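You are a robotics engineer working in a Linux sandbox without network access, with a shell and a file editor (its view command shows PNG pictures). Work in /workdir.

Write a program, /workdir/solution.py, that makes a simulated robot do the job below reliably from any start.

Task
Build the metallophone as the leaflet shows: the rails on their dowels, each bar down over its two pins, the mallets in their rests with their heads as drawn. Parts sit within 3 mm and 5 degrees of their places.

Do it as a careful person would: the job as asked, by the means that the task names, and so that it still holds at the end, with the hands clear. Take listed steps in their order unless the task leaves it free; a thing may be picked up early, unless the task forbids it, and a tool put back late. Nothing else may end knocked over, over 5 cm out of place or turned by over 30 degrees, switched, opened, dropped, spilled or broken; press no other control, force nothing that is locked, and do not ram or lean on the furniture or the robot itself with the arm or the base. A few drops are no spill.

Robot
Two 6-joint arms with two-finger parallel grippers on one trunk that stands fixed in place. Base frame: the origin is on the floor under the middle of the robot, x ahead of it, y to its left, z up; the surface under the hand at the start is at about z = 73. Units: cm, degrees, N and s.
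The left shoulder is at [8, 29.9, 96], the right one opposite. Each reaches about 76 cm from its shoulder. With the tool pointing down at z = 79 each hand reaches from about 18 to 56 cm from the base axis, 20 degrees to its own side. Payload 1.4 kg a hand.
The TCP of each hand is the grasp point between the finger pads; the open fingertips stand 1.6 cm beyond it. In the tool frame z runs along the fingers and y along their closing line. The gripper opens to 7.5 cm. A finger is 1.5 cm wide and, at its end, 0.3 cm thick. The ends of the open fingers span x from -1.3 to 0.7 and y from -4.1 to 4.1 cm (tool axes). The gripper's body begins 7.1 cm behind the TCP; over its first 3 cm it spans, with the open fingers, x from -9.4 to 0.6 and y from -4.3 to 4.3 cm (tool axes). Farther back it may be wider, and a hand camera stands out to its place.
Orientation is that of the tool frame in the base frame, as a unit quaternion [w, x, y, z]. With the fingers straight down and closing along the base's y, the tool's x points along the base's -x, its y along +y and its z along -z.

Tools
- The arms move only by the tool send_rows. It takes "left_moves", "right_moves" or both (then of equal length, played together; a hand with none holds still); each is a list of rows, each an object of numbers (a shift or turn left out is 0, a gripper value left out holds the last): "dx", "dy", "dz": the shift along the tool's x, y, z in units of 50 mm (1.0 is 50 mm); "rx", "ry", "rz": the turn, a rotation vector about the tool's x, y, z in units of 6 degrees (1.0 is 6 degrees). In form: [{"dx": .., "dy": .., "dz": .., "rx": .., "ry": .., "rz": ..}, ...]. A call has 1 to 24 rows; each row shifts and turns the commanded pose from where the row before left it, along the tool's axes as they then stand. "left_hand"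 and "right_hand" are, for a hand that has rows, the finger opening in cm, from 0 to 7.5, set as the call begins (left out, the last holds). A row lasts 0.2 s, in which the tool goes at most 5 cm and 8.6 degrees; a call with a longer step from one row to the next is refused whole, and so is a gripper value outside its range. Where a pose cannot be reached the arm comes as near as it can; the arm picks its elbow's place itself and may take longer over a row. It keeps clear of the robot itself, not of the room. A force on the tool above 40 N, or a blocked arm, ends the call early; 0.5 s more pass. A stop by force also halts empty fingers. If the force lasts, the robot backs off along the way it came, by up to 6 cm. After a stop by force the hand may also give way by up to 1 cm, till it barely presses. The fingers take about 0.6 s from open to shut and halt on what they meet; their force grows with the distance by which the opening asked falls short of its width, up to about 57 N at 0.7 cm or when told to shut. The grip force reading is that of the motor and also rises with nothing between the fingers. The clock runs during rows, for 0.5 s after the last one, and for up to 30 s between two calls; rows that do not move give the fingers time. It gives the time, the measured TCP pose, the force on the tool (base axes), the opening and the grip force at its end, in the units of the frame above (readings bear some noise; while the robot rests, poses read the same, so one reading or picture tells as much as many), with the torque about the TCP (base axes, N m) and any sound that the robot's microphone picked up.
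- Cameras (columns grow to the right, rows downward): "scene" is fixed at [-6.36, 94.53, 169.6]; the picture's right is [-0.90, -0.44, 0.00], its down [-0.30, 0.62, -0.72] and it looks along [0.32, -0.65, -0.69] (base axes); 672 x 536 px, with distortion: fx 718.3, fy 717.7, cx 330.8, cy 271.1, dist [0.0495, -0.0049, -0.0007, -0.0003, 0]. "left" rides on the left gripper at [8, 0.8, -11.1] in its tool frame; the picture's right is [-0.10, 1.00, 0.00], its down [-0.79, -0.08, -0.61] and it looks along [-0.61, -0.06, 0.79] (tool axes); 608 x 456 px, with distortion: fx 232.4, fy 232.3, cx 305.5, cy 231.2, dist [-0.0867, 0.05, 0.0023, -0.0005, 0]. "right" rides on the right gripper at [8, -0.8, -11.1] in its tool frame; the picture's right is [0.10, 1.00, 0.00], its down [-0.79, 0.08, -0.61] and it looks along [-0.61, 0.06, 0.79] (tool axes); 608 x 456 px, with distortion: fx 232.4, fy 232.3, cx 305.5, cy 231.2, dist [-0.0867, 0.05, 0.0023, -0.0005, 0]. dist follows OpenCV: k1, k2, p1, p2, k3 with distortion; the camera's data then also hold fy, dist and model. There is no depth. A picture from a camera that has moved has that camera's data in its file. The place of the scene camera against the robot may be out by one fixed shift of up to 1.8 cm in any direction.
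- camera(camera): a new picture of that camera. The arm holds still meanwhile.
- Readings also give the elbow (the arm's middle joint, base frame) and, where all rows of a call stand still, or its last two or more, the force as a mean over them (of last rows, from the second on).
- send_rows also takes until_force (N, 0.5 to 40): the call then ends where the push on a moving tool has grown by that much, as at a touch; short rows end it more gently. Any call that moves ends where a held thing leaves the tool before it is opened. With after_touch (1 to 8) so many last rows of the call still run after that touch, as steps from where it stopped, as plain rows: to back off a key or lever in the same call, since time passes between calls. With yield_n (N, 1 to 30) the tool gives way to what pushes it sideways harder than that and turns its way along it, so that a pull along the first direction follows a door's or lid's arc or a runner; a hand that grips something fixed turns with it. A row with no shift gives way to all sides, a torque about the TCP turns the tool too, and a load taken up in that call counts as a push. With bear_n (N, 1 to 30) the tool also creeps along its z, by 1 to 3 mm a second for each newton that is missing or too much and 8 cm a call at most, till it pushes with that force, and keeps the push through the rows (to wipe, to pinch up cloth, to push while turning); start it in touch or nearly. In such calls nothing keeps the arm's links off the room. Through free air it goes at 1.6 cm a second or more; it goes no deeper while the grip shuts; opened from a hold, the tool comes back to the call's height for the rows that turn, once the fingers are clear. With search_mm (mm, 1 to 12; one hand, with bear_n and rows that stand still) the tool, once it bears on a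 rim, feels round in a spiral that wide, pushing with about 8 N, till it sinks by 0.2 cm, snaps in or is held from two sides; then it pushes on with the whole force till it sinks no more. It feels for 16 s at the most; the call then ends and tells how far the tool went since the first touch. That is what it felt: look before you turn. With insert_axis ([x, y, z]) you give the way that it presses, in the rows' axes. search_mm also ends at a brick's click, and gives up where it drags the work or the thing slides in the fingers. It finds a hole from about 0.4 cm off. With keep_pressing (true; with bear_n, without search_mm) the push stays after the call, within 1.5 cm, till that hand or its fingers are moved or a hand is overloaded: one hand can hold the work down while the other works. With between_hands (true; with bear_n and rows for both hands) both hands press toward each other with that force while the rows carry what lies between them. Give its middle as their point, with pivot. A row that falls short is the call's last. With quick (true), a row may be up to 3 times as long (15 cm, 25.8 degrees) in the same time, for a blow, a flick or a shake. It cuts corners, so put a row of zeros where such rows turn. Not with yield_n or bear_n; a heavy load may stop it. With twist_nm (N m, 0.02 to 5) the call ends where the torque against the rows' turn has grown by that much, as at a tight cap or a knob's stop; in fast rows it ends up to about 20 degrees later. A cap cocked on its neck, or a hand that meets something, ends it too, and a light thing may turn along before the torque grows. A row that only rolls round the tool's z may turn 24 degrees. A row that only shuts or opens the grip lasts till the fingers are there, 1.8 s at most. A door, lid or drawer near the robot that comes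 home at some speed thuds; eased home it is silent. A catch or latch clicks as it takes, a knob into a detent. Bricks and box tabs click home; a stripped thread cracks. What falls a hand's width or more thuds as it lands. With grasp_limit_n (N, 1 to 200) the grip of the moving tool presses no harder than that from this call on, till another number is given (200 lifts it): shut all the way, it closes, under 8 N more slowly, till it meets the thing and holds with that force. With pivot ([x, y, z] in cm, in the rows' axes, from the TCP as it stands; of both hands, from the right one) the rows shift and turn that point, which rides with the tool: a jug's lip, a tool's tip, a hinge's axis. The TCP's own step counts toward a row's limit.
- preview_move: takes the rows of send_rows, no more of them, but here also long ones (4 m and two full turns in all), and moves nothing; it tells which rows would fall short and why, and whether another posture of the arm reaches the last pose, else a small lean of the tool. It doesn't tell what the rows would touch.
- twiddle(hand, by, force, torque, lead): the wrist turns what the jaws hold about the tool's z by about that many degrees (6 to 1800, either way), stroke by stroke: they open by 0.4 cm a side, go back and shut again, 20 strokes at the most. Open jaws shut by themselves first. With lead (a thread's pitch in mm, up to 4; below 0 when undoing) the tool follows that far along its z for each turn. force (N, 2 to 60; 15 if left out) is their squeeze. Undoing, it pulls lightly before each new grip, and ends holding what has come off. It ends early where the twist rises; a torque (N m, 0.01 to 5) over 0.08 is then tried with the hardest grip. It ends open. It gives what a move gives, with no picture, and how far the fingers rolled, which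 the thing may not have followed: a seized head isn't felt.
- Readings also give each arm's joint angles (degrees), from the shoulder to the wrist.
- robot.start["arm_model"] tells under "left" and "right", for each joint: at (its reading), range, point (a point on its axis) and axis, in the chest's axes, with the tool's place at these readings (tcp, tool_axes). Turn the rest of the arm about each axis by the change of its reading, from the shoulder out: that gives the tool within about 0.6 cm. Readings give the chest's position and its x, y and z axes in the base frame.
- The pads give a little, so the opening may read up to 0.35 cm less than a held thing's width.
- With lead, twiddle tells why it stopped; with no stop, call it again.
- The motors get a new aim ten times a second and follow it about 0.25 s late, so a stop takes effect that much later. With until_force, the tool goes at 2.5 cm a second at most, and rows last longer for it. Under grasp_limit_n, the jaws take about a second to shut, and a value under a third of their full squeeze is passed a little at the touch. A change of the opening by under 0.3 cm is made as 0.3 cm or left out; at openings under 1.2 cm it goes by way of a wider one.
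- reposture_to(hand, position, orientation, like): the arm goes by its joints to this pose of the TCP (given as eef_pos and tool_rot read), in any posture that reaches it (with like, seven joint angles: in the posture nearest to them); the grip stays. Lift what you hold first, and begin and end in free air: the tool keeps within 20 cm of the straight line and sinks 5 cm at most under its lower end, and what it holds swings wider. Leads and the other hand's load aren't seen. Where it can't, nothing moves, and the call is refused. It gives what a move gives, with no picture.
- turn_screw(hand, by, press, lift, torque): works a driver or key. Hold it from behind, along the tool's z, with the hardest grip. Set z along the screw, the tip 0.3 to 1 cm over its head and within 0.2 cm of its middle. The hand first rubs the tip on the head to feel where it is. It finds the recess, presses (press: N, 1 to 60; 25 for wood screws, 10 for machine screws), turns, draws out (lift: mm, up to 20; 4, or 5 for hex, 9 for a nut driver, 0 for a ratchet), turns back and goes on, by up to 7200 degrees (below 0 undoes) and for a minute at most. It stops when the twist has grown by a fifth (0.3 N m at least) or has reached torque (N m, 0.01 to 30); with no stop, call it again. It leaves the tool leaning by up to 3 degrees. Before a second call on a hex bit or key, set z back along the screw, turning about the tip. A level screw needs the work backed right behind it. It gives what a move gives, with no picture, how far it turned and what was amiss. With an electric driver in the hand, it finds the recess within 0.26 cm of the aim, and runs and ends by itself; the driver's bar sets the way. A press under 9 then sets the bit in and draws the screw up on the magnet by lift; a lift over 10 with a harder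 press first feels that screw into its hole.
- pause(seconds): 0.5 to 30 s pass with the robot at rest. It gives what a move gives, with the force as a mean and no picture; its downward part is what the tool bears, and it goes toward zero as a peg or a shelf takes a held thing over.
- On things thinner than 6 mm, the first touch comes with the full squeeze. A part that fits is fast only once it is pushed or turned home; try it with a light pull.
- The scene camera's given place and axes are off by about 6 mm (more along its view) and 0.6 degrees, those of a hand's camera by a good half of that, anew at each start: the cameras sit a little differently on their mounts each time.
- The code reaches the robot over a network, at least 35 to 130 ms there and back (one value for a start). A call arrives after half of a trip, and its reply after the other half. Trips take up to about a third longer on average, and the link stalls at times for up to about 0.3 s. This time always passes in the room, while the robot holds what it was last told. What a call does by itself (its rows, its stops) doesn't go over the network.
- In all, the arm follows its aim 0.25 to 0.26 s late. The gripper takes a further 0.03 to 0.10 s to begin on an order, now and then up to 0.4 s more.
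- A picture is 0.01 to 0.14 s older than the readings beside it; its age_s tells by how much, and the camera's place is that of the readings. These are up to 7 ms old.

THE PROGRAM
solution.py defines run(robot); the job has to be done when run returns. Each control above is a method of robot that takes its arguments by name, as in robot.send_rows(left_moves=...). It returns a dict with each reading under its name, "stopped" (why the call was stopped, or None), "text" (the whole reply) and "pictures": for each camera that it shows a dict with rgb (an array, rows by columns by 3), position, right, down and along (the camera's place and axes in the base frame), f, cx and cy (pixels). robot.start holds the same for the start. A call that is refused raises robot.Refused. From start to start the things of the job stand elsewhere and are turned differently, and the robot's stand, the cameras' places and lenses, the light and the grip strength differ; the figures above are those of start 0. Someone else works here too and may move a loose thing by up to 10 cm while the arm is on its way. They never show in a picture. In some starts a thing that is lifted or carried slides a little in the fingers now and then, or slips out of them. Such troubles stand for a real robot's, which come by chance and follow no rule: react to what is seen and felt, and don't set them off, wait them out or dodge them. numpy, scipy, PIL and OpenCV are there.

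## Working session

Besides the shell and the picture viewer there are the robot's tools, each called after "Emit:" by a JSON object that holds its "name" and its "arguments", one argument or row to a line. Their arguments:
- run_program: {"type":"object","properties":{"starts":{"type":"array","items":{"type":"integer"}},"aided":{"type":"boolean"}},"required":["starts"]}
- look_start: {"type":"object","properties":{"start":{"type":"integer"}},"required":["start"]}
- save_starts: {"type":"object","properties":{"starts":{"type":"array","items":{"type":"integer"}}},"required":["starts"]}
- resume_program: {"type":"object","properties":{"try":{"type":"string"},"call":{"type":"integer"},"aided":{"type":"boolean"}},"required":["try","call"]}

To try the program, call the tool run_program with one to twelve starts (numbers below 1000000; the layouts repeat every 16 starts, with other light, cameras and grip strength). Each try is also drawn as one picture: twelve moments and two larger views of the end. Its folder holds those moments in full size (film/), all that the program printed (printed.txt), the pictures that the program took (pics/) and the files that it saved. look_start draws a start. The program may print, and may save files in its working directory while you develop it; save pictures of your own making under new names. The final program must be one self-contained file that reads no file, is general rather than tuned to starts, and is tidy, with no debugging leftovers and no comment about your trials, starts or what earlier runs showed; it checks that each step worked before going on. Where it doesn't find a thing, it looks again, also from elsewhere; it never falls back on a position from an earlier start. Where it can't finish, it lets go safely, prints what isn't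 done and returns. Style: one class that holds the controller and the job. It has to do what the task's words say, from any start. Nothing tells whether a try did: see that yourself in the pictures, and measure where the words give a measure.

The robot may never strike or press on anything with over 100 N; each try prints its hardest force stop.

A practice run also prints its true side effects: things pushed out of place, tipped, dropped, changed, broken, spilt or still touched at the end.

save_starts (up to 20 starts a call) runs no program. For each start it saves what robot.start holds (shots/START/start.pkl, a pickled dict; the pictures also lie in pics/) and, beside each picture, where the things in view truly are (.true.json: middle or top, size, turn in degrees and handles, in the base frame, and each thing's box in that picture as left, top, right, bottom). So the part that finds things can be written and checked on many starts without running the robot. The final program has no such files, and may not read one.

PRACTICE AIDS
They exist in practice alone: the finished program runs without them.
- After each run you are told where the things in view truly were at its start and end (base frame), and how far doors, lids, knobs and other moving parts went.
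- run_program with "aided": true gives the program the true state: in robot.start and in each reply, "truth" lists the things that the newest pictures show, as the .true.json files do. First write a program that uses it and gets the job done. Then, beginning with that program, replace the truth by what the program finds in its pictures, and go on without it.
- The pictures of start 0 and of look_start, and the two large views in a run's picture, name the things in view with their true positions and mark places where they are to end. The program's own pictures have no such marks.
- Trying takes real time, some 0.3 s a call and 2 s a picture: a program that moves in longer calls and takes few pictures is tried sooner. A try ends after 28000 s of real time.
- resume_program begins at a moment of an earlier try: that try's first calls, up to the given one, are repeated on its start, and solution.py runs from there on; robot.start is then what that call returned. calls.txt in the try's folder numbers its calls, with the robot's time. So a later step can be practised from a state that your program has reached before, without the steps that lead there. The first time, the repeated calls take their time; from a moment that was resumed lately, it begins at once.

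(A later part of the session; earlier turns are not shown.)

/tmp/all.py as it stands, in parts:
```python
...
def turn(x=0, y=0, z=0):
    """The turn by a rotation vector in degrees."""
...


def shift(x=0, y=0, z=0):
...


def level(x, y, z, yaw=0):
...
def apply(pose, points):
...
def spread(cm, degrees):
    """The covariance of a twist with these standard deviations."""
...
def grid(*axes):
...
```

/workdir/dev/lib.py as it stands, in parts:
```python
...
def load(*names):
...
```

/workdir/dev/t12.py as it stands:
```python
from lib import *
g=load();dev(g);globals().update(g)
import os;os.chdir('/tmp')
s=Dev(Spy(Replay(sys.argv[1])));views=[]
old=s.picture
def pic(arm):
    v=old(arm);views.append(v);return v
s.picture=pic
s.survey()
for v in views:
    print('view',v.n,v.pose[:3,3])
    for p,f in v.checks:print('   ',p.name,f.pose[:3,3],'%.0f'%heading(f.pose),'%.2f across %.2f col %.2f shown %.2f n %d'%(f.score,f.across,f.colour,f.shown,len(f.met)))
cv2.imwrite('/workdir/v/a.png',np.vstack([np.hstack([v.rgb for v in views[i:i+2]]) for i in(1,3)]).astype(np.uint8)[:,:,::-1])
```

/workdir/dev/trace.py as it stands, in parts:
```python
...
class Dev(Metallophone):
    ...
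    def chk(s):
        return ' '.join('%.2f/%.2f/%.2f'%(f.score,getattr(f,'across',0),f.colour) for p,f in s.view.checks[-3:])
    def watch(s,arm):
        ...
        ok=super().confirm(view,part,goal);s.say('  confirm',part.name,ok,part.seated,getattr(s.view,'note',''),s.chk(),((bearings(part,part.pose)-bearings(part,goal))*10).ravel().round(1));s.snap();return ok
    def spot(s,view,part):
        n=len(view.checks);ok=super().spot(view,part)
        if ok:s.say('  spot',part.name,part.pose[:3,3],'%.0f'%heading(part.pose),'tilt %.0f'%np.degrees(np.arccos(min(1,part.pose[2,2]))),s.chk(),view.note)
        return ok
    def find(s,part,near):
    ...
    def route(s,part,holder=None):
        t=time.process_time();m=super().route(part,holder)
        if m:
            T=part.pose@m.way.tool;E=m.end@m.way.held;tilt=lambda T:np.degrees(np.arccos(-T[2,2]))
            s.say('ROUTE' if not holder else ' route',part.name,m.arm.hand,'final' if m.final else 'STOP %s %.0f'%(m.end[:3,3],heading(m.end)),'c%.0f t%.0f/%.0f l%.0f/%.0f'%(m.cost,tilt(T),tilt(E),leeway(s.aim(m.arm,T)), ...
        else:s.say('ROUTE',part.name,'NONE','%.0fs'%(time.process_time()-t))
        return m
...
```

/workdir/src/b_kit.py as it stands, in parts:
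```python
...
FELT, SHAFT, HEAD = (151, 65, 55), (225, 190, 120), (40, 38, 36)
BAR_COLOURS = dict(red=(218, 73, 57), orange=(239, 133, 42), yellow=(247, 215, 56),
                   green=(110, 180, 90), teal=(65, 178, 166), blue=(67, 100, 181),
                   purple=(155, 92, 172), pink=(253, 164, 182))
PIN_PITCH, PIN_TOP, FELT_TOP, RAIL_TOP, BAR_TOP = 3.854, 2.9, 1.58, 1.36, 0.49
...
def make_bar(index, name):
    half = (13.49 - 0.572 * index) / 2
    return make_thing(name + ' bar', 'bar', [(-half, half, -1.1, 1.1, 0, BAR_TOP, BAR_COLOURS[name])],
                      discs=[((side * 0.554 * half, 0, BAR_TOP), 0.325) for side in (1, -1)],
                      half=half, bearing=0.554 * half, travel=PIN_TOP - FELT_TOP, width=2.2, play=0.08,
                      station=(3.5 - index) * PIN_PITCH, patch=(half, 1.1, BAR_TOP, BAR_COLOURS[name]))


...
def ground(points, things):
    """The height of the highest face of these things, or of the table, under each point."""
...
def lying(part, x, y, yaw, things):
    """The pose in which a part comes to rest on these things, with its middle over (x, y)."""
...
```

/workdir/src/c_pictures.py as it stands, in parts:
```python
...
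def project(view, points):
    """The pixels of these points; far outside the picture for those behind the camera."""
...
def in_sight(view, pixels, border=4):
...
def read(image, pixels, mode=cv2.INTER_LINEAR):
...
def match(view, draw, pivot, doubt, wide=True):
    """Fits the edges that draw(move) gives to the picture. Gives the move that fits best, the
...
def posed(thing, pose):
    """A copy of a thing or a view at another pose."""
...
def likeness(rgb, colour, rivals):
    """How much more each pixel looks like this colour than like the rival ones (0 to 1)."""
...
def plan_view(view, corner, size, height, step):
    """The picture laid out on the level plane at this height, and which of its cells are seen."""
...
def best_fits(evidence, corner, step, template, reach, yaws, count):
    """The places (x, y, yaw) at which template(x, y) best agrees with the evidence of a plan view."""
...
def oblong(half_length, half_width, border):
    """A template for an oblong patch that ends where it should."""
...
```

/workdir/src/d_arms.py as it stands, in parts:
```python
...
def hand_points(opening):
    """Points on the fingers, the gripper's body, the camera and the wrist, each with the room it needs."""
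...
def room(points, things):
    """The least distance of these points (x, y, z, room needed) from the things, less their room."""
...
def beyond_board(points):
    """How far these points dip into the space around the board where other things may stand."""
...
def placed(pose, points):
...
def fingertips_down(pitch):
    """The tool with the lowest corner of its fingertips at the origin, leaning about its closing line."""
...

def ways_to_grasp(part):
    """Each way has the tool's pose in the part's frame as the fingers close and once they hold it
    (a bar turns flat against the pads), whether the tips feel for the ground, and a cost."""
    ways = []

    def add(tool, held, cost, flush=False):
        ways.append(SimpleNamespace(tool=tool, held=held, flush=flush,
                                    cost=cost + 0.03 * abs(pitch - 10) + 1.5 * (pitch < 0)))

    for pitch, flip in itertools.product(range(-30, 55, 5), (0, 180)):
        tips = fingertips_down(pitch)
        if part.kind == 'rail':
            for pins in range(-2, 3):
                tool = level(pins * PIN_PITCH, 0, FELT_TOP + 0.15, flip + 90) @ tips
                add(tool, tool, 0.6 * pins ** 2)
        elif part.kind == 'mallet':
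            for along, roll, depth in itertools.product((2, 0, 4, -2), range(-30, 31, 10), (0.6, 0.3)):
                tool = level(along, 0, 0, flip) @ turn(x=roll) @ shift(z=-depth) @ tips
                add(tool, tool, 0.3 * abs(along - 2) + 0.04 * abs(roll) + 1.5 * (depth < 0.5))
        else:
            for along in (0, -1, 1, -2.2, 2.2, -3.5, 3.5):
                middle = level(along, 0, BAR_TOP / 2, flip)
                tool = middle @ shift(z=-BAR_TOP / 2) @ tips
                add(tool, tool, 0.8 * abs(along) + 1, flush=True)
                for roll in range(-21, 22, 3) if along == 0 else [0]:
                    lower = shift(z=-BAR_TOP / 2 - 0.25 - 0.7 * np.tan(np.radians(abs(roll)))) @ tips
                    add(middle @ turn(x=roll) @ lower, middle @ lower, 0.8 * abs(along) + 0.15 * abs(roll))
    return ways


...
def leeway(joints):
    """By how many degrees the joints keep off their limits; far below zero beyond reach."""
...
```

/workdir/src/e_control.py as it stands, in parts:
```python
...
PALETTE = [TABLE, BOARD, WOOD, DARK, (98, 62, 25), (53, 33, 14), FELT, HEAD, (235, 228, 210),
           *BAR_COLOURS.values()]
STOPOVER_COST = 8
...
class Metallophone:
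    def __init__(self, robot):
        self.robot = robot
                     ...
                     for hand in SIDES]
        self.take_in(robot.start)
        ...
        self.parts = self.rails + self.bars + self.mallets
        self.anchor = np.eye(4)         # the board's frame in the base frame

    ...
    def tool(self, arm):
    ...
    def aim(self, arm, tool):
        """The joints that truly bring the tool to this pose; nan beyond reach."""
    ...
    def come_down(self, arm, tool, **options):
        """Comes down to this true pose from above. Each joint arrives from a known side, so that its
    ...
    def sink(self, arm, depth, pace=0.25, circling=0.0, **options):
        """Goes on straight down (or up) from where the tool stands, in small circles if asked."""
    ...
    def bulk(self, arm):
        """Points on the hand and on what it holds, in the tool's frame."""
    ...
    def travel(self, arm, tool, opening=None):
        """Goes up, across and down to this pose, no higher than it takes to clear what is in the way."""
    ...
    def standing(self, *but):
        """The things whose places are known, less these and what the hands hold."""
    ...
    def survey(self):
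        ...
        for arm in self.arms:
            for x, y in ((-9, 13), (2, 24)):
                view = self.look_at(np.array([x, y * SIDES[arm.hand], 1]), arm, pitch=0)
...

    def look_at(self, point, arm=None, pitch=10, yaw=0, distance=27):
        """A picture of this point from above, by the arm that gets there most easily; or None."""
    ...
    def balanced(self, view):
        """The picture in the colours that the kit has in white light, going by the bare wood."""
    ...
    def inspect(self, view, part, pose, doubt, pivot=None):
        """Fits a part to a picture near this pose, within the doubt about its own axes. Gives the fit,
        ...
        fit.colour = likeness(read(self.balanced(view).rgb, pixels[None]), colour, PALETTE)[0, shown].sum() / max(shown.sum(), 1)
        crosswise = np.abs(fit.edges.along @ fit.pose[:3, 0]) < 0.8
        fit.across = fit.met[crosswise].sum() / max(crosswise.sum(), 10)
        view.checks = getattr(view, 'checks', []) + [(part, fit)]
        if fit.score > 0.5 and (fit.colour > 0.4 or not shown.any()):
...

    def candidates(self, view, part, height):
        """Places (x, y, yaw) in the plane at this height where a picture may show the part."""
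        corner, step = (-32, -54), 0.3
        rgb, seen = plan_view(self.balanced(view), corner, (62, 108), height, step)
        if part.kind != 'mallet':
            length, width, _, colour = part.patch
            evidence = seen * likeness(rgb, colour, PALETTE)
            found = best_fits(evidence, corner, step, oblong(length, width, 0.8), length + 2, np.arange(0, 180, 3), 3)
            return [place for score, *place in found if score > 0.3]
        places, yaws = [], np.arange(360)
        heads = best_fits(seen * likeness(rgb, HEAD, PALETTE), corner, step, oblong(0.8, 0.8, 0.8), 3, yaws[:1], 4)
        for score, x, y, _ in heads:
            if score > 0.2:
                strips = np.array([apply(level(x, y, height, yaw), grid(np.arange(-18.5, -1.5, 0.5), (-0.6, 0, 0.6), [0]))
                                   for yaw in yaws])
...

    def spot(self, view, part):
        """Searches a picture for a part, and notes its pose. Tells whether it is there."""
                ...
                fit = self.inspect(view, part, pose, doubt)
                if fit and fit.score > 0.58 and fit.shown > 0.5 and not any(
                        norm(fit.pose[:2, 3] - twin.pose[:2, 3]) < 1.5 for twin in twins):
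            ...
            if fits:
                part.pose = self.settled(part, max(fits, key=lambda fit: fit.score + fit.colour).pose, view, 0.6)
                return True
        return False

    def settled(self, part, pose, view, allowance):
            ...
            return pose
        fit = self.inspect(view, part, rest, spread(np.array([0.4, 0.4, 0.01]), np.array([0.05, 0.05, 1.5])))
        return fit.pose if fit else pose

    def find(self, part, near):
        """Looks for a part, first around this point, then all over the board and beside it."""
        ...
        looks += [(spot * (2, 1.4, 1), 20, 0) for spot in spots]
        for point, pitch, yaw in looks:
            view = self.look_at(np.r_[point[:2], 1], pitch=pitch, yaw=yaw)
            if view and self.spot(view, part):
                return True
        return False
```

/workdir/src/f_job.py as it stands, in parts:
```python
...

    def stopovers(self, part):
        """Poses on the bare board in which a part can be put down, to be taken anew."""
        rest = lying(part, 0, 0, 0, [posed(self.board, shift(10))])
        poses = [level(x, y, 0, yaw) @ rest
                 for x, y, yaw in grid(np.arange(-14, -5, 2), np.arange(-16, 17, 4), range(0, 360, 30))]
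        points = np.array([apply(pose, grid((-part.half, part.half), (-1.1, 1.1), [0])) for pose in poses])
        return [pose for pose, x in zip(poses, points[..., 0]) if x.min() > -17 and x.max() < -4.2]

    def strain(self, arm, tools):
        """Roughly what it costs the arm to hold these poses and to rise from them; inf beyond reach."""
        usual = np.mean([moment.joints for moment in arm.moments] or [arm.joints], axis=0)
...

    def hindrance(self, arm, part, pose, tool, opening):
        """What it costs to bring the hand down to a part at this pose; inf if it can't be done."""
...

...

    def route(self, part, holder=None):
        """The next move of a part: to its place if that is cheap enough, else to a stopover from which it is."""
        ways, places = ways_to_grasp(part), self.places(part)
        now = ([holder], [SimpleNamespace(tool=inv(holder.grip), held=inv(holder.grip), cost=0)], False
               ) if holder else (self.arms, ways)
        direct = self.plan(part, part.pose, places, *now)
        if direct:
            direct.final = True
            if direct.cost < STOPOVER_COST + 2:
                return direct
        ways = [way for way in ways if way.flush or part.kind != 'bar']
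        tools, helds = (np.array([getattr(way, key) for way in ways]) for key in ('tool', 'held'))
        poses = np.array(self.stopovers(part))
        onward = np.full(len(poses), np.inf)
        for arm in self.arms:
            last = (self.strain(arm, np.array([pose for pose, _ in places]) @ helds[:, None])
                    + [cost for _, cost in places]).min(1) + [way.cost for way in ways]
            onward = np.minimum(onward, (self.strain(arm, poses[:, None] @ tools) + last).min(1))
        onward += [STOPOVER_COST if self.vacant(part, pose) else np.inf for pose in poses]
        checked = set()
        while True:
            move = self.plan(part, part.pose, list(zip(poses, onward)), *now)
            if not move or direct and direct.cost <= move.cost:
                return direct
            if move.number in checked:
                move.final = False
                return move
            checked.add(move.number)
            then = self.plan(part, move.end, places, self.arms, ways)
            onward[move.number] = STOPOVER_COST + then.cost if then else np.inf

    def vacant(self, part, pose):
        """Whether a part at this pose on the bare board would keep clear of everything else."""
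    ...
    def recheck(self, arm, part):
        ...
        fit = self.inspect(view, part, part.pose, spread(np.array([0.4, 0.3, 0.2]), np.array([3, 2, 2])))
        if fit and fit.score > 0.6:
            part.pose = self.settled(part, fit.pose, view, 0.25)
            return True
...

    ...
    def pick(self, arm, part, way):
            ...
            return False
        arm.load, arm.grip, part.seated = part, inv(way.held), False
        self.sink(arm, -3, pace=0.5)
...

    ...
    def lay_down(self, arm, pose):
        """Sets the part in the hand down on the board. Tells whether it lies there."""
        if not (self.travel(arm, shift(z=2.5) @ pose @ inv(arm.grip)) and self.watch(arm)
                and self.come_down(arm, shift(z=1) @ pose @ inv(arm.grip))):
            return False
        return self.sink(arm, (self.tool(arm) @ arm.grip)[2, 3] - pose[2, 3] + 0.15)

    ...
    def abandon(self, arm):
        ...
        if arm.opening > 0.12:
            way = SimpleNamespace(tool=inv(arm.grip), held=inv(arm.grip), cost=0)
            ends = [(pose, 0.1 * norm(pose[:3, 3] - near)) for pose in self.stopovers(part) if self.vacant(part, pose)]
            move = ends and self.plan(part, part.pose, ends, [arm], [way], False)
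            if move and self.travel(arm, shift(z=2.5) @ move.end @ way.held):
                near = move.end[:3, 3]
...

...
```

View /workdir/v/b.png

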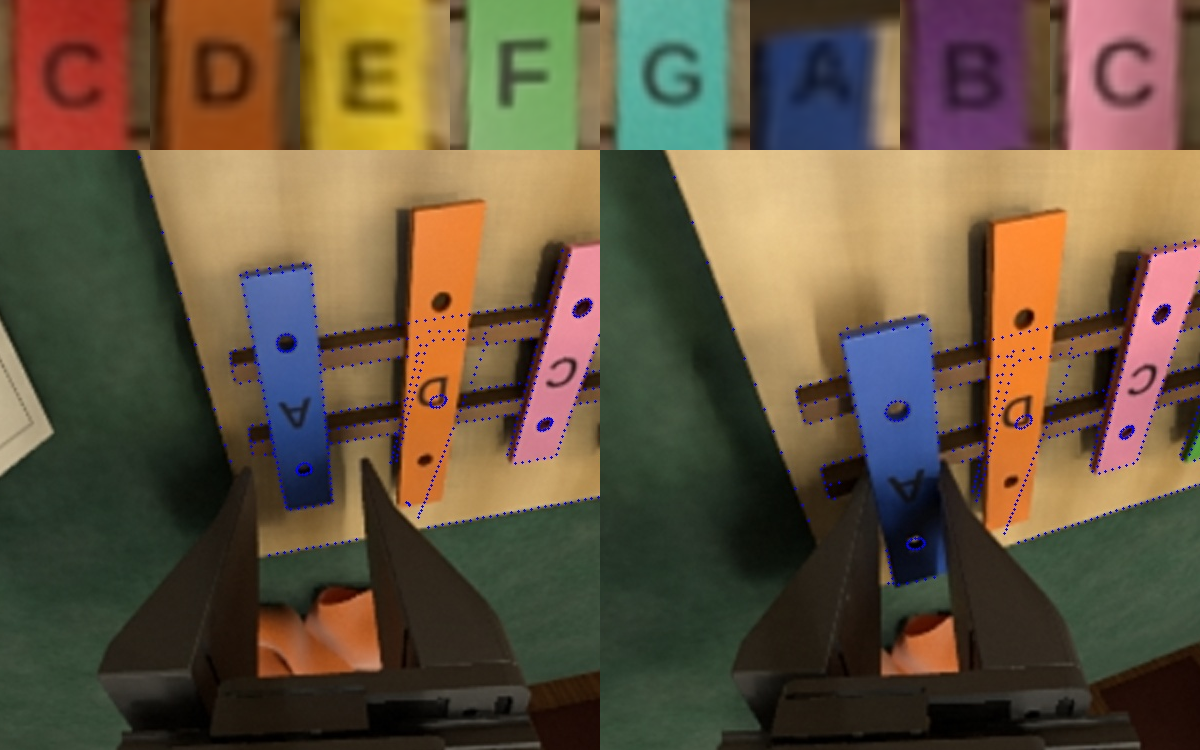

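```bash
cd /workdir; python - <<'E'
def sub(p,*pairs):
    s=open(p).read()
    for a,b in zip(pairs[::2],pairs[1::2]):
        assert s.count(a)==1,(s.count(a),a)
        s=s.replace(a,b)
    open(p,'w').write(s)
import inspect
open('/workdir/dev/ed.py','w').write('''def sub(p,*pairs):
    p='/workdir/'+p;s=open(p).read()
    for a,b in zip(pairs[::2],pairs[1::2]):
        assert s.count(a)==1,(s.count(a),a)
        s=s.replace(a,b)
    open(p,'w').write(s)
def fn(p,name,new):
    """replace the function or method called name"""
    import re
    p='/workdir/'+p;L=open(p).read().split('\\n')
    i=[k for k,l in enumerate(L) if re.match(r'\\s*def %s\\('%name,l)];assert len(i)==1,(name,i);i=i[0]
    ind=len(L[i])-len(L[i].lstrip());j=i+1
    while j<len(L) and (not L[j].strip() or len(L[j])-len(L[j].lstrip())>ind):j+=1
    while not L[j-1].strip():j-=1
    if not new.strip():
        while j<len(L) and not L[j].strip():j+=1
    L[i:j]=new.strip('\\n').split('\\n') if new.strip() else []
    open(p,'w').write('\\n'.join(L))
''')
E
cd dev; python - <<'E'
from ed import *
fn('src/d_arms.py','ways_to_grasp','''
def ways_to_grasp(part):
    """Each way has the tool's pose in the part's frame, a cost, and whether the tips feel for the ground."""
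    ways = []

    def add(tool, cost, flush=False):
        ways.append(SimpleNamespace(tool=tool, flush=flush, cost=cost + 0.03 * abs(pitch - 10) + 1.5 * (pitch < 0)))

    for pitch, flip in itertools.product(range(-30, 55, 5), (0, 180)):
        tips = fingertips_down(pitch)
        if part.kind == 'rail':
            for pins in range(-2, 3):
                add(level(pins * PIN_PITCH, 0, FELT_TOP + 0.15, flip + 90) @ tips, 0.6 * pins ** 2)
        elif part.kind == 'mallet':
            for along, roll, depth in itertools.product((2, 0, 4, -2), range(-30, 31, 10), (0.6, 0.3)):
                add(level(along, 0, 0, flip) @ turn(x=roll) @ shift(z=-depth) @ tips,
                    0.3 * abs(along - 2) + 0.04 * abs(roll) + 1.5 * (depth < 0.5))
        else:
            for along in (0, -1, 1, -2.2, 2.2, -3.5, 3.5):
                add(level(along, 0, 0, flip) @ tips, 0.8 * abs(along) + 1, flush=True)
                for roll in range(-27, 28, 3) if along == 0 else [0]:
                    depth = 0.5 + 0.011 * max(0, abs(roll) - 10)
                    add(level(along, 0, BAR_TOP / 2, flip) @ turn(x=roll) @ shift(z=-depth) @ tips,
                        0.8 * abs(along) + 0.08 * abs(roll) + 0.005 * roll ** 2)
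    return ways
''')
sub('src/b_kit.py',"station=(3.5 - index) * PIN_PITCH, patch=(half, 1.1, BAR_TOP, BAR_COLOURS[name]))",
"station=(3.5 - index) * PIN_PITCH, letter='CDEFGABC'[index],\n                      patch=(half, 1.1, BAR_TOP, BAR_COLOURS[name]))")
open('/workdir/src/c_pictures.py','a').write('''def shaft_directions(view, head):
    """The likeliest headings of a mallet whose head is at this point, going by a thin bright line behind it."""
    yaws = np.arange(360)
    strip = grid(np.arange(-18.5, -1.5, 0.5), np.arange(-1.2, 1.21, 0.15), [0])
    pixels = project(view, np.array([apply(level(*head, yaw), strip) for yaw in yaws]))
    grey = read(np.log(view.rgb.sum(2) + 30), pixels).reshape(len(yaws), -1, 17)
    lines = [grey[..., i] - np.maximum(grey[..., i - 5:i].min(2), grey[..., i + 1:i + 6].min(2)) for i in range(5, 12)]
    score = np.clip(lines, -0.05, 0.15).mean(2).max(0)
    first = score.argmax()
    return first, np.where(np.abs((yaws - first + 180) % 360 - 180) > 10, score, -1).argmax()


def uprightness(view, bar, pose):
    """How much more the letter on a bar looks upright, with its top toward the bar's x, than upside down."""
    cells = grid(np.linspace(0.95, -0.95, 39), np.linspace(0.85, -0.85, 35), [BAR_TOP]).reshape(39, 35, 3)
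    pixels = project(view, apply(pose, cells))
    seen = -np.log(read(view.rgb, pixels, cv2.INTER_CUBIC).sum(2).clip(0) + 30)
    seen -= cv2.GaussianBlur(seen, (0, 0), 6)
    ink = cv2.putText(np.zeros((60, 60), np.uint8), bar.letter, (8, 50), cv2.FONT_HERSHEY_SIMPLEX, 1.6, 255, 5)
    x, y, width, height = cv2.boundingRect(ink)
    ink = cv2.GaussianBlur(np.pad(cv2.resize(ink[y:y + height, x:x + width], (23, 27)), 3).astype(np.float32), (0, 0), 1.8)
    up, down = (cv2.matchTemplate(seen, cv2.rotate(ink, cv2.ROTATE_180) if flip else ink, cv2.TM_CCOEFF_NORMED).max()
                for flip in (False, True))
    return (up - down) * (in_sight(view, pixels).mean() > 0.8)


''')
sub('src/e_control.py',"""        crosswise = np.abs(fit.edges.along @ fit.pose[:3, 0]) < 0.8
        fit.across = fit.met[crosswise].sum() / max(crosswise.sum(), 10)
""","","for x, y in ((-9, 13), (2, 24)):","for x, y in ((-8, 15), (7, 25)):")
fn('src/e_control.py','candidates','''
    def candidates(self, view, part, height):
        """Places (x, y, yaw) in the plane at this height where a picture may show the part."""
        corner, step = (-32, -54), 0.3
        rgb, seen = plan_view(self.balanced(view), corner, (62, 108), height, step)
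        if part.kind == 'mallet':
            heads = best_fits(seen * likeness(rgb, HEAD, PALETTE), corner, step, oblong(0.8, 0.8, 0.8), 3, [0], 4)
            return [(*apply(level(x, y, 0, yaw), (-9.05, 0, 0))[:2], yaw) for score, x, y, _ in heads if score > 0.2
                    for yaw in shaft_directions(view, (x, y, height))]
        length, width, _, colour = part.patch
        found = best_fits(seen * likeness(rgb, colour, PALETTE), corner, step, oblong(length, width, 0.8), length + 2,
                          np.arange(0, 180, 3), 3)
        return [place for score, *place in found if score > 0.3]
''')
sub('src/e_control.py',"def spot(self, view, part):","def spot(self, view, part, demand=0.76):",
"if fit and fit.score > 0.58 and fit.shown > 0.5 and not any(","if fit and fit.score > demand and fit.shown > 0.7 and not any(",
"""max(fits, key=lambda fit: fit.score + fit.colour).pose, view, 0.6)
""","""max(fits, key=lambda fit: fit.score + 0.2 * fit.colour).pose, view, 0.6)
""",
"""        fit = self.inspect(view, part, rest, spread(np.array([0.4, 0.4, 0.01]), np.array([0.05, 0.05, 1.5])))
        return fit.pose if fit else pose
""","""        fit = self.inspect(view, part, rest, spread(np.array([0.4, 0.4, 0.01]), np.array([0.05, 0.05, 1.5])))
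        pose = fit.pose if fit else pose
        return pose @ turn(z=180 * (part.kind == 'bar' and uprightness(view, part, pose) < -0.08))
""",
"""        for point, pitch, yaw in looks:
            view = self.look_at(np.r_[point[:2], 1], pitch=pitch, yaw=yaw)
            if view and self.spot(view, part):
                return True
        return False
""","""        views = []
        for point, pitch, yaw in looks:
            views += filter(None, [self.look_at(np.r_[point[:2], 1], pitch=pitch, yaw=yaw)])
            if views and self.spot(views[-1], part):
                return True
        return any(self.spot(view, part, demand) for demand in (0.69, 0.6) for view in views)
""")
fn('src/f_job.py','hindrance','''
    def hindrance(self, arm, part, pose, tool, opening, loosely=False):
        """What it costs to bring the hand down to a part at this pose; inf if it can't be done.
        Loosely, the hand may stay as much higher as its fingertips need to keep off the board."""
        key = (arm.hand, opening, tool.tobytes())
        if key not in self.hindrances:
            things, hand = self.standing(part) + [posed(part, pose)], placed(tool, hand_points(opening))
            lift = max(0, -hand[:, 2].min()) * loosely
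            able = (all(room(hand + (0, 0, lift + rise, 0), things) > -0.05 for rise in (0, 1, 2.5))
                    and all(leeway(self.aim(arm, shift(z=rise) @ tool)) > 1.5 for rise in (0, 3.5)))
            self.hindrances[key] = 3 * beyond_board(hand) + 3 * lift if able else np.inf
        return self.hindrances[key]
''')
fn('src/f_job.py','plan','''
    def plan(self, part, start, ends, arms, ways, final=True):
        """The cheapest move of a part from start to one of the ends (pose, cost); None if there is none."""
        poses, tools = np.array([pose for pose, _ in ends]), np.array([way.tool for way in ways])
        held = arms[0].load is part and len(ways) == 1
        costs = np.full((len(arms), len(ways), len(ends)), np.inf)
        for a, arm in enumerate(arms):
            first = np.array([way.cost for way in ways]) + (0 if held else self.strain(arm, start @ tools))
            able = np.isfinite(first)
            costs[a, able] = (first[able, None] + [cost for _, cost in ends]
                              + self.strain(arm, poses @ tools[able, None]))
        checked = set()
        while np.isfinite(costs.min()):
            a, w = np.unravel_index(costs.min(2).argmin(), costs.shape[:2])
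            arm, way, e = arms[a], ways[w], costs[a, w].argmin()
            if not held and (a, w) not in checked:
                checked.add((a, w))
                costs[a, w] += self.hindrance(arm, part, start, start @ way.tool, part.width + 1.4)
            elif (a, w, e) not in checked:
                checked.add((a, w, e))
                costs[a, w, e] += self.hindrance(arm, part, poses[e], poses[e] @ way.tool, part.width + 0.9, not final)
            else:
                return SimpleNamespace(arm=arm, way=way, end=poses[e], number=e, cost=costs[a, w, e], final=final)
''')
fn('src/f_job.py','route','''
    def route(self, part, holder=None):
        """The next move of a part: to its place if that is cheap enough, else to a stopover from which it is."""
        self.hindrances = {}
        ways, places = ways_to_grasp(part), self.places(part)
        means = ([holder], [SimpleNamespace(tool=inv(holder.grip), cost=0)]) if holder else (self.arms, ways)
        direct = self.plan(part, part.pose, places, *means)
        if direct and direct.cost < STOPOVER_COST + 2:
            return direct
        ways = [way for way in ways if way.flush or part.kind != 'bar']
        poses, tools = np.array(self.stopovers(part)), np.array([way.tool for way in ways])
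        onward = np.full(len(poses), np.inf)
        for arm in self.arms if len(poses) else ():
            last = (self.strain(arm, np.array([pose for pose, _ in places]) @ tools[:, None])
                    + [cost for _, cost in places]).min(1) + [way.cost for way in ways]
            onward = np.minimum(onward, (self.strain(arm, poses[:, None] @ tools) + last).min(1))
        checked = set()
        while np.isfinite(onward).any():
            usable = np.flatnonzero(onward < onward.min() + 15)
            move = self.plan(part, part.pose, list(zip(poses[usable], onward[usable] + STOPOVER_COST)), *means, False)
            if not move:
                onward[usable] = np.inf
            elif direct and direct.cost <= move.cost:
                break
            elif usable[move.number] in checked:
                return move
            else:
                checked.add(usable[move.number])
                then = self.plan(part, move.end, places, self.arms, ways)
                onward[usable[move.number]] = then.cost if then else np.inf
        return direct
''')
fn('src/f_job.py','vacant','')
fn('src/f_job.py','stopovers','''
    def stopovers(self, part):
        """Poses on the bare board, clear of everything else, in which a part can be put down."""
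        rest, things, poses = lying(part, 0, 0, 0, [posed(self.board, shift(10))]), self.standing(part), []
        for x, y, yaw in grid(np.arange(-14, -5, 2), np.arange(-16, 17, 4), range(0, 360, 30)):
            points = apply(level(x, y, 0.9, yaw), grid(np.linspace(-part.half, part.half, 25), (-1, 1), [0]))
            if points[:, 0].min() > -17 and room(np.c_[points, np.full(50, 0.8)], things) > 0:
                poses.append(level(x, y, 0, yaw) @ rest)
        return poses
''')
sub('src/f_job.py',"part, inv(way.held), False","part, inv(way.tool), False",
"way = SimpleNamespace(tool=inv(arm.grip), held=inv(arm.grip), cost=0)","way = SimpleNamespace(tool=inv(arm.grip), cost=0)",
" for pose in self.stopovers(part) if self.vacant(part, pose)]"," for pose in self.stopovers(part)]",
"move.end @ way.held):","move.end @ way.tool):",
"return self.sink(arm, (self.tool(arm) @ arm.grip)[2, 3] - pose[2, 3] + 0.15)","return self.sink(arm, placed(self.tool(arm), self.bulk(arm))[:, 2].min() + 0.1)",
"self.come_down(arm, shift(z=1) @ pose @ inv(arm.grip))","self.come_down(arm, shift(z=1.6) @ pose @ inv(arm.grip))",
"self.travel(arm, shift(z=2.5) @ pose @ inv(arm.grip))","self.travel(arm, shift(z=3.5) @ pose @ inv(arm.grip))",
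"if fit and fit.score > 0.6:\n            part.pose = self.settled","if fit and fit.score > 0.68:\n            part.pose = self.settled")
sub('src/e_control.py',"        self.anchor = np.eye(4) ","        self.hindrances = {}\n        self.anchor = np.eye(4) ")
sub('dev/trace.py',"E=m.end@m.way.held","E=m.end@m.way.tool","def spot(s,view,part):\n        n=len(view.checks);ok=super().spot(view,part)","def spot(s,view,part,*a):\n        n=len(view.checks);ok=super().spot(view,part,*a)","'%.2f/%.2f/%.2f'%(f.score,getattr(f,'across',0),f.colour)","'%.2f/%.2f'%(f.score,f.colour)",
"s.chk(),view.note)\n        return ok","s.chk(),view.note,'up %.2f'%uprightness(view,part,part.pose) if part.kind=='bar' else '')\n        return ok")
sub('dev/t11.py',"m.way.held","m.way.tool")
sub('dev/t12.py'," across %.2f","",",f.across","")
E
python t12.py 010 | grep -E "spot|mallet|view"; timeout 500 python t11.py 0 2 5 3
```

```text
  6   10   spot rail [-13.04   0.05  -0.  ] 90 tilt 0 0.84/0.69 0.59/0.63 0.84/0.85 cam 0.70/811 d0.14/0.6 
  6   10   spot rail [-7.83  0.01 -0.  ] 90 tilt 0 0.84/0.69 0.59/0.60 0.84/0.68 cam 0.70/811 d0.14/0.6 
  6   10   spot red bar [  2.8  -28.41   1.2 ] 90 tilt 0 0.70/0.52 0.82/1.00 0.86/1.00 cam 0.70/811 d0.14/0.6 up 0.21
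  6   10   spot yellow bar [ 13.56 -28.42   1.2 ] 90 tilt 0 0.60/0.30 0.66/0.44 0.84/0.99 cam 0.70/811 d0.14/0.6 up 0.42
  6   10   spot green bar [-2.57 28.5   1.2 ] 90 tilt 0 0.56/0.47 0.35/0.50 0.86/1.00 cam 0.70/811 d0.14/0.6 up 0.56
  6   10   spot purple bar [  8.2  -28.41   1.2 ] 90 tilt 0 0.57/0.50 0.67/0.49 0.86/1.00 cam 0.70/811 d0.14/0.6 up 0.06
  6   10   spot pink bar [ 2.83 28.5   1.2 ] 90 tilt 0 0.86/0.99 0.44/0.47 0.86/0.99 cam 0.70/811 d0.14/0.6 up 0.27
  6   10   spot mallet [-11.1   28.11   1.42] 90 tilt 0 0.55/0.27 0.54/0.31 0.82/0.80 cam 0.70/811 d0.14/0.6 
  8   19   spot orange bar [ 8.22 28.52  1.2 ] 90 tilt 0 0.38/0.83 0.21/0.86 0.84/0.90 cam 0.81/1041 d0.26/0.6 up 0.13
 11   27   spot teal bar [ -2.57 -28.5    1.2 ] 90 tilt 0 0.51/0.47 0.55/0.47 0.86/1.00 cam 0.77/1195 d1.00/3.4 up 0.17
 11   27   spot blue bar [13.54 28.36  1.2 ] 89 tilt 0 0.85/1.00 0.67/0.75 0.84/1.00 cam 0.77/1195 d1.00/3.4 up 0.27
 11   27   spot mallet [-11.11 -28.1    1.42] -90 tilt 0 0.46/0.25 0.51/0.27 0.83/0.99 cam 0.77/1195 d1.00/3.4 
view 3 [-22.64   9.92  36.9 ]
view 6 [-16.74  12.74  26.89]
    mallet [-11.06  28.33   1.22] 90 0.83 col 0.80 shown 1.00 n 100
    mallet [-18.1   32.41   0.36] 38 0.28 col 0.76 shown 1.00 n 50
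    mallet [12.96 57.44 -0.28] -113 0.57 col 0.00 shown 1.00 n 65
    mallet [ 7.67 38.11  0.81] 88 0.49 col 0.72 shown 1.00 n 100
    mallet [14.13 42.45  0.17] -96 0.56 col 0.32 shown 1.00 n 89
    mallet [ 7.05 24.26  1.52] 59 0.62 col 0.07 shown 1.00 n 33
    mallet [14.16 58.59 -0.23] -118 0.55 col 0.27 shown 1.00 n 59
    mallet [12.13 59.61 -0.19] -105 0.54 col 0.31 shown 1.00 n 46
    mallet [-11.1   28.11   1.42] 90 0.82 col 0.80 shown 1.00 n 101
    mallet [-11.06  28.33   1.22] 90 0.83 col 0.80 shown 1.00 n 100
    mallet [-18.1   32.41   0.36] 38 0.28 col 0.76 shown 1.00 n 50
    mallet [12.96 57.44 -0.28] -113 0.57 col 0.00 shown 1.00 n 65
    mallet [ 7.67 38.11  0.81] 88 0.49 col 0.72 shown 1.00 n 100
    mallet [14.13 42.45  0.17] -96 0.56 col 0.32 shown 1.00 n 89
    mallet [ 7.05 24.26  1.52] 59 0.62 col 0.07 shown 1.00 n 33
    mallet [14.16 58.59 -0.23] -118 0.55 col 0.27 shown 1.00 n 59
    mallet [12.13 59.61 -0.19] -105 0.54 col 0.31 shown 1.00 n 46
    mallet [-11.07  27.86   1.29] 91 0.82 col 0.80 shown 1.00 n 101
    mallet [-17.99  31.43   0.54] 40 0.25 col 0.72 shown 1.00 n 54
    mallet [13.8  42.64  0.47] -94 0.53 col 0.18 shown 1.00 n 100
    mallet [ 4.55 25.06  2.16] 45 0.41 col 0.37 shown 1.00 n 102
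view 8 [-5.71 23.8  26.91]
    mallet [23.05 28.84  0.36] -174 0.37 col 0.00 shown 1.00 n 71
    mallet [13.85 18.32  3.78] 101 0.48 col 0.00 shown 1.00 n 75
view 11 [-16.19 -12.79  26.45]
    mallet [-11.14 -28.41   1.54] -89 0.83 col 1.00 shown 1.00 n 103
    mallet [-17.97 -32.14   0.24] -39 0.28 col 0.94 shown 1.00 n 57
    mallet [11.32 30.37  2.02] 61 0.49 col 0.00 shown 0.50 n 95
    mallet [ 29.54 -58.94  -0.25] 135 0.65 col 0.46 shown 1.00 n 103
    mallet [ 25.96 -60.5   -0.18] 104 0.62 col 0.36 shown 0.88 n 100
    mallet [14.74 31.96  1.4 ] -112 0.46 col 0.25 shown 1.00 n 80
    mallet [12.26 31.2   2.22] -91 0.51 col 0.27 shown 1.00 n 78
    mallet [-11.11 -28.1    1.42] -90 0.83 col 0.99 shown 1.00 n 101
view 13 [ -5.89 -23.53  27.08]
0 (36.5, 9) 1s rai: l c0 t10/10 l18/18 | rai: l c5 t10/10 l15/27 | red: r c9 t38/38 l25/6 | ora: l c0 t10/10 l28/29 | yel: r c2 t32/32 l16/13 | gre: l c0 t10/10 l16/25 | tea: r c0 t25/25 l15/15 | blu: l c0 t10/10 l24/18 | pur: r c0 t10/10 l29/15 | pin: l c0 t20/20 l21/15 | mal: l c0 t0/0 l11/28 | mal: r c1 t11/21 l12/17
2 (51.5, 4) 69s rai: l c1 t45/45 l21/15 | rai: l c6 t30/30 l23/13 | red: r~ c10 t10/10 l17/26 l c1 t25/25 l26/14F | ora: l c1 t26/26 l11/14 | yel: r~ c16 t23/23 l11/20 l c2 t30/30 l15/14F | gre: l c1 t35/35 l20/15 | tea: r c7 t37/37 l18/10 | blu: l~ c16 t21/21 l11/19 r c2 t40/40 l18/14F | pur: r c4 t35/35 l11/11 | pin: l~ c10 t10/10 l18/19 r c2 t30/30 l23/13F | mal: l c0 t10/14 l22/18 | mal: r c1 t15/25 l20/13
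5 (46.5, -11) 17s rai: r c1 t25/25 l19/13 | rai: r c5 t15/15 l19/17 | red: r c3 t31/31 l7/12 | ora: l c4 t26/26 l6/11 | yel: r c4 t33/33 l8/11 | gre: r c1 t40/40 l12/28 | tea: r c0 t15/15 l12/12 | blu: l~ c12 t22/22 l12/15 r c1 t15/15 l15/15F | pur: r c0 t15/15 l14/17 | pin: r c5 t36/36 l9/27 | mal: l c0 t10/22 l19/12 | mal: r c0 t5/5 l12/27
3 (46.5, 9) 18s rai: l c1 t30/30 l19/17 | rai: l c5 t15/15 l20/15 | red: r~ c10 t10/10 l24/15 l c1 t15/15 l29/18F | ora: l c0 t15/15 l16/16 | yel: r~ c12 t17/17 l12/14 l c1 t15/15 l29/13F | gre: l c0 t20/20 l26/16 | tea: r c3 t33/33 l25/11 | blu: l c2 t26/26 l14/17 | pur: r c1 t30/30 l17/13 | pin: l c2 t32/32 l26/13 | mal: l c0 t10/10 l18/24 | mal: r c1 t10/31 l12/15
```

```bash
cd /workdir; cat > mk.sh <<'E'
cd /workdir; cat src/*.py dev/devlog.py dev/trace.py $1 > solution.py
E
chmod +x mk.sh; ./mk.sh
```

```text
(no output)
```

Emit:
{"name": "run_program", "arguments": {
  "starts": [0]
}}

```text
start 0: the program ran to its end; ended at 269 s after 119 calls; force stops 0; side effects: none; picture: runs/011_start0/film.png
truly, at the start (base frame, cm): pin rail middle [28.7, 9.0, 75.3], turned -90.0 degrees; pin rail middle [23.5, 9.0, 75.3], turned -90.0 degrees; tone bar middle [39.4, -19.5, 75.3], turned 0.0 degrees; tone bar middle [44.8, 37.5, 75.3], turned 0.0 degrees; tone bar middle [50.2, -19.5, 75.3], turned 0.0 degrees; tone bar middle [34.0, 37.5, 75.3], turned 0.0 degrees; tone bar middle [34.0, -19.5, 75.3], turned 0.0 degrees; tone bar middle [50.2, 37.5, 75.3], turned 0.0 degrees; tone bar middle [44.8, -19.5, 75.3], turned 0.0 degrees; tone bar middle [39.4, 37.5, 75.3], turned 0.0 degrees; lesson mallet middle [25.4, 37.0, 75.4], turned 90.0 degrees; lesson mallet middle [25.4, -19.0, 75.4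], turned -90.0 degrees; metallophone work board middle [36.5, 9.0, 74.4], turned -90.0 degrees; metallophone sound box middle [42.3, 9.0, 76.2], turned -90.0 degrees
truly, at the end (base frame, cm): pin rail middle [28.7, 9.0, 75.3], turned -90.0 degrees; pin rail middle [21.4, 13.4, 75.3], turned -90.0 degrees; tone bar middle [39.4, -19.5, 75.3], turned 0.0 degrees; tone bar middle [44.8, 37.5, 75.3], turned 0.0 degrees; tone bar middle [50.2, -19.5, 75.3], turned 0.0 degrees; tone bar middle [34.0, 37.5, 75.3], turned 0.0 degrees; tone bar middle [34.0, -19.5, 75.3], turned 0.0 degrees; tone bar middle [50.2, 37.5, 75.3], turned 0.0 degrees; tone bar middle [44.8, -19.5, 75.3], turned 0.0 degrees; tone bar middle [39.4, 37.5, 75.3], turned 0.0 degrees; lesson mallet middle [25.4, 37.0, 75.4], turned 90.0 degrees; lesson mallet middle [25.4, -19.0, 75.4], turned -90.0 degrees; yellow choir t-shirt middle [53.0, -45.4, 76.3], its own corners (two of the hem, then the upper outer ends) [[46.4, -45.7, 73.1], [52.0, -45.9, 73.1], [55.8, -55.3, 73.1], [47.2, -37.6, 73.6]], the middle of its top edge [61.2, -46.0, 73.2], 20% lying open; metallophone work board middle [36.5, 9.0, 74.4], turned -90.0 degrees; metallophone sound box middle [42.3, 9.0, 76.2], turned -90.0 degrees; workbench lamp switch middle [15.8, -60.2, 63.3], turned to 7.0 degrees (shut -7.0, open 7.0)
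truly, parts that move: workbench lamp switch turns from -7 (shut) to 7 (open) degrees: 7 at the start, 7 to 7 on the way, 7 at the end
 left_ft_force: [0.7, -0.1, 0.6] left_wrist_torque: [0.0, -0.01, 0.02] left_width: 7.49 left_gripper_force:
 93  212   TRAVEL FAILED [-18.91   6.26  14.67]
   !! 94 None clock: 212.8 left_eef_pos: [17.51, 14.56, 88.65] left_tool_rot: [0.139, 0.279, 0.948, -0.065] left_ft_force: [0.1, -0.2, -0.4] left_wrist_torque: [0.05, -0.05, 0.01] left_width: 7.49 left_gripper_forc
 94  213   TRAVEL FAILED [-20.68   7.75  13.75]
 96  217   spot rail [-15.13   4.41   0.  ] 90 tilt 0 0.85/0.79 0.16/0.49 0.85/0.89 cam 0.78/1323 d0.02/0.1 
 96  217  found True
 96  217  PICK FAILED 7.49
 96  217 ROUTE rail left final c0 t10/10 l10/18  0s
 98  220   recheck False cam 0.63/866 d0.00/0.1 0.00/0.00 0.84/0.40 0.29/0.31 [ 0.  0.  0.  0.  0. -0.]
 98  220 FIND rail [-15.13   4.41   0.  ]
   !! 104 None clock: 235.7 left_eef_pos: [17.54, 14.61, 88.72] left_tool_rot: [0.141, 0.284, 0.946, -0.062] left_ft_force: [0.7, -0.7, 0.1] left_wrist_torque: [0.01, -0.02, 0.02] left_width: 7.49 left_gripper_force
104  236   TRAVEL FAILED [-18.91   6.26  14.67]
   !! 105 None clock: 236.7 left_eef_pos: [17.54, 14.62, 88.72] left_tool_rot: [0.141, 0.283, 0.947, -0.062] left_ft_force: [-0.2, -0.3, 1.0] left_wrist_torque: [0.05, -0.01, 0.02] left_width: 7.49 left_gripper_forc
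105  237   TRAVEL FAILED [-20.68   7.74  13.75]
107  241   spot rail [-15.12   4.41  -0.  ] 90 tilt 0 0.85/0.82 0.18/0.54 0.85/0.90 cam 0.79/1326 d0.01/0.0 
107  241  found True
107  241  PICK FAILED 7.49
107  241 ROUTE rail left final c0 t10/10 l10/18  0s
109  244   recheck False cam 0.62/844 d0.03/0.1 0.00/0.00 0.64/0.29 0.36/0.19 [ 0.  0.  0.  0.  0. -0.]
109  244 FIND rail [-15.12   4.41  -0.  ]
   !! 115 None clock: 259.7 left_eef_pos: [17.48, 14.56, 88.64] left_tool_rot: [0.141, 0.284, 0.946, -0.063] left_ft_force: [-0.3, -0.6, 0.8] left_wrist_torque: [0.01, 0.01, 0.0] left_width: 7.49 left_gripper_force:
115  260   TRAVEL FAILED [-18.9    6.26  14.67]
   !! 116 None clock: 260.7 left_eef_pos: [17.47, 14.56, 88.64] left_tool_rot: [0.141, 0.284, 0.946, -0.063] left_ft_force: [-0.7, -1.2, 0.8] left_wrist_torque: [0.0, 0.02, 0.03] left_width: 7.49 left_gripper_force:
116  261   TRAVEL FAILED [-20.68   7.75  13.75]
118  265   spot rail [-15.13   4.39  -0.  ] 90 tilt 0 0.84/0.82 0.28/0.64 0.84/0.89 cam 0.78/1313 d0.04/0.1 
118  265  found True
118  265  PICK FAILED 7.49
Not done: rail, rail, red bar, orange bar, yellow bar, green bar, teal bar, blue bar, purple bar, pink bar, mallet, mallet.
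calls 119 pictures 43 clock 269.1
```

```bash
cd /workdir/runs/011_start0; sed -n 13,32p printed.txt | cut -c1-200; python - <<'E'
import pickle
st,log=pickle.load(open('log.pkl','rb'))
print(log[114][2]['text'][-700:])
import cv2,numpy as np,glob
f=sorted(glob.glob('o*.jpg'));print(f)
cv2.imwrite('/workdir/v/a.png',np.hstack([cv2.resize(cv2.imread(x),None,fx=.66,fy=.66,interpolation=cv2.INTER_AREA) for x in (f[0],f[-1])]))
E
```

```text
 16   45   recheck False cam 0.70/855 d0.21/0.4 0.62/0.27 0.54/0.21 0.58/0.44 [-0.  0. -0.  0.  0.  0.]
 16   45 FIND rail [-13.04   0.03  -0.  ]
 19   50   spot rail [-14.81   4.42  -0.02] 90 tilt 10 0.85/0.95 0.81/0.79 0.42/0.50 cam 0.76/1175 d0.08/0.2 
 19   50  found True
 19   50  PICK FAILED 7.49
 19   50 ROUTE rail left final c1 t20/10 l11/14  0s
 21   54    locate failed left cam 0.27/359 d0.00/0.0
 21   54    locate failed left cam 0.29/397 d0.00/0.0
 21   54   recheck False cam 0.29/397 d0.00/0.0  [ 0.  0.  0.  0. -0. -0.]
 21   54 FIND rail [-14.81   4.42  -0.02]
   !! 27 None clock: 68.7 left_eef_pos: [17.85, 14.64, 88.67] left_tool_rot: [0.14, 0.286, 0.946, -0.061] left_ft_force: [-0.1, 0.4, -0.8] left_wrist_torque: [-0.01, 0.03, -0.01] left_width: 7.49 left
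 27   69   TRAVEL FAILED [-18.59   6.27  14.67]
   !! 28 None clock: 69.7 left_eef_pos: [17.84, 14.64, 88.67] left_tool_rot: [0.14, 0.286, 0.946, -0.061] left_ft_force: [0.3, 0.4, -0.2] left_wrist_torque: [0.01, 0.02, 0.01] left_width: 7.49 left_gr
 28   70   TRAVEL FAILED [-20.36   7.76  13.75]
 30   74   spot rail [-15.12   4.4   -0.  ] 90 tilt 0 0.84/0.80 0.20/0.64 0.85/0.89 cam 0.79/1326 d0.07/0.1 
 30   74  found True
 30   74  PICK FAILED 7.49
 30   74 ROUTE rail left final c0 t10/10 l10/18  0s
 32   78   recheck False cam 0.64/877 d0.07/0.2 0.00/0.00 0.83/0.43 0.40/0.20 [ 0.  0.  0. -0. -0. -0.]
 32   78 FIND rail [-15.12   4.4   -0.  ]
eft_joint angles: [52.2, -22.4, 0.0, 143.6, 41.4, 93.4, 18.3]
left_elbow: [1.0, 36.42, 120.41]
left hand out of reach, approached as far as the arm can: row 16 (row 16: the arm would meet the robot's body; short by 0.2 cm and 3.0 degrees)
right_eef_pos: [24.2, -38.35, 98.11]
right_tool_rot: [0.101, -0.021, 0.995, 0.004]
right_ft_force: [1.2, 0.1, -0.2]
right_wrist_torque: [-0.02, 0.01, -0.02]
right_width: 7.49
right_gripper_force: 0.1
right_joint angles: [-23.6, -16.8, 0.0, 117.6, 68.8, 84.8, -25.5]
right_elbow: [0.9, -27.8, 121.29]
left joints allow a turn about the tool's z of: [0.0, -50.0]
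chest position: [0.02, -0.02, 96.01]
chest axes: [[1.0, 0.0, 0.0], [0.0, 1.0, 0.0], [0.0, 0.0, 1.0]]
['o016.jpg', 'o021.jpg', 'o032.jpg', 'o043.jpg', 'o054.jpg', 'o065.jpg', 'o076.jpg', 'o087.jpg', 'o098.jpg', 'o109.jpg']
```

View /workdir/v/a.png

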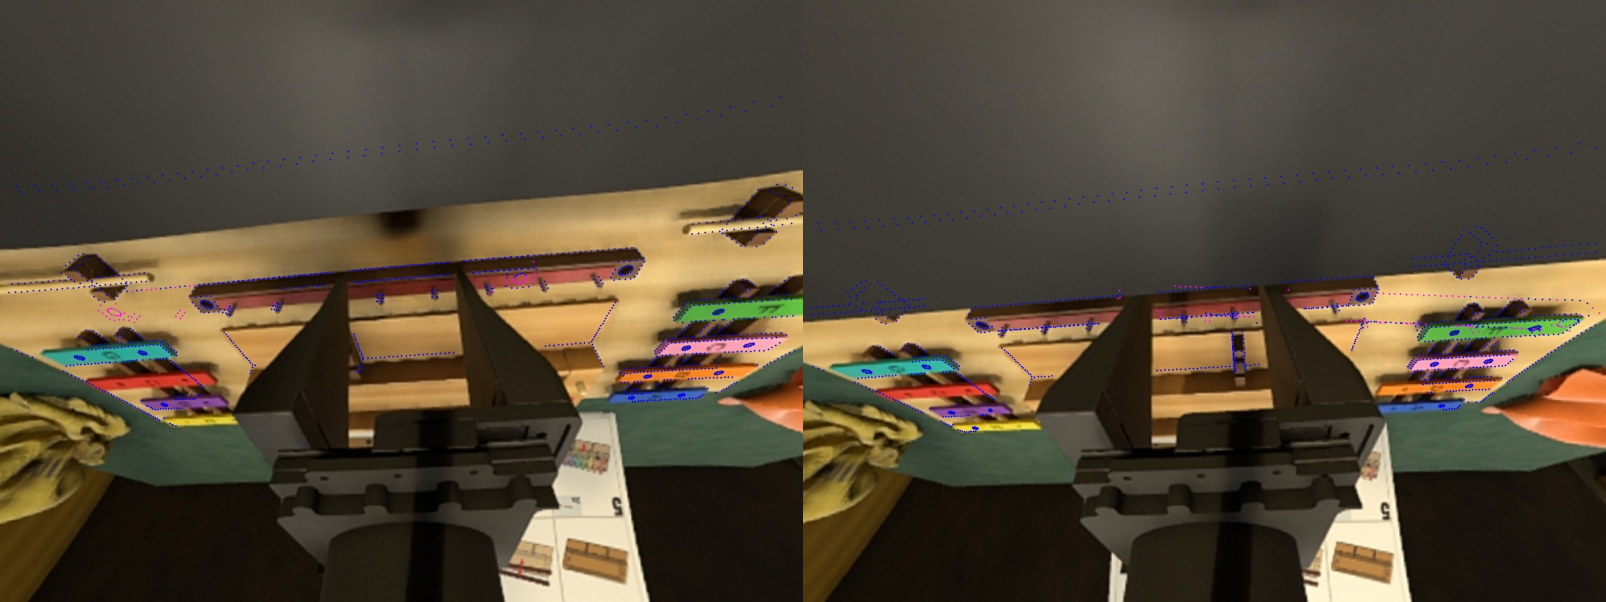

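```bash
cd /workdir; python - <<'E'
import cv2,numpy as np,json
ims=[]
for n in (0,15,2,7):
    im=cv2.imread(f'shots/{n}/pics/000_scene.png');im=(255*(im/255.)**.55).astype(np.uint8)
    j=json.load(open(f'shots/{n}/pics/000_scene.json'));print(n,j['position'])
    ims.append(im)
cv2.imwrite('v/a.png',np.vstack([np.hstack(ims[:2]),np.hstack(ims[2:])]))
E
```

```text
0 [-6.36, 94.53, 169.6]
15 [-41.82, -87.09, 209.7]
2 [34.12, -67.43, 143.46]
7 [-1.72, -31.96, 207.22]
```

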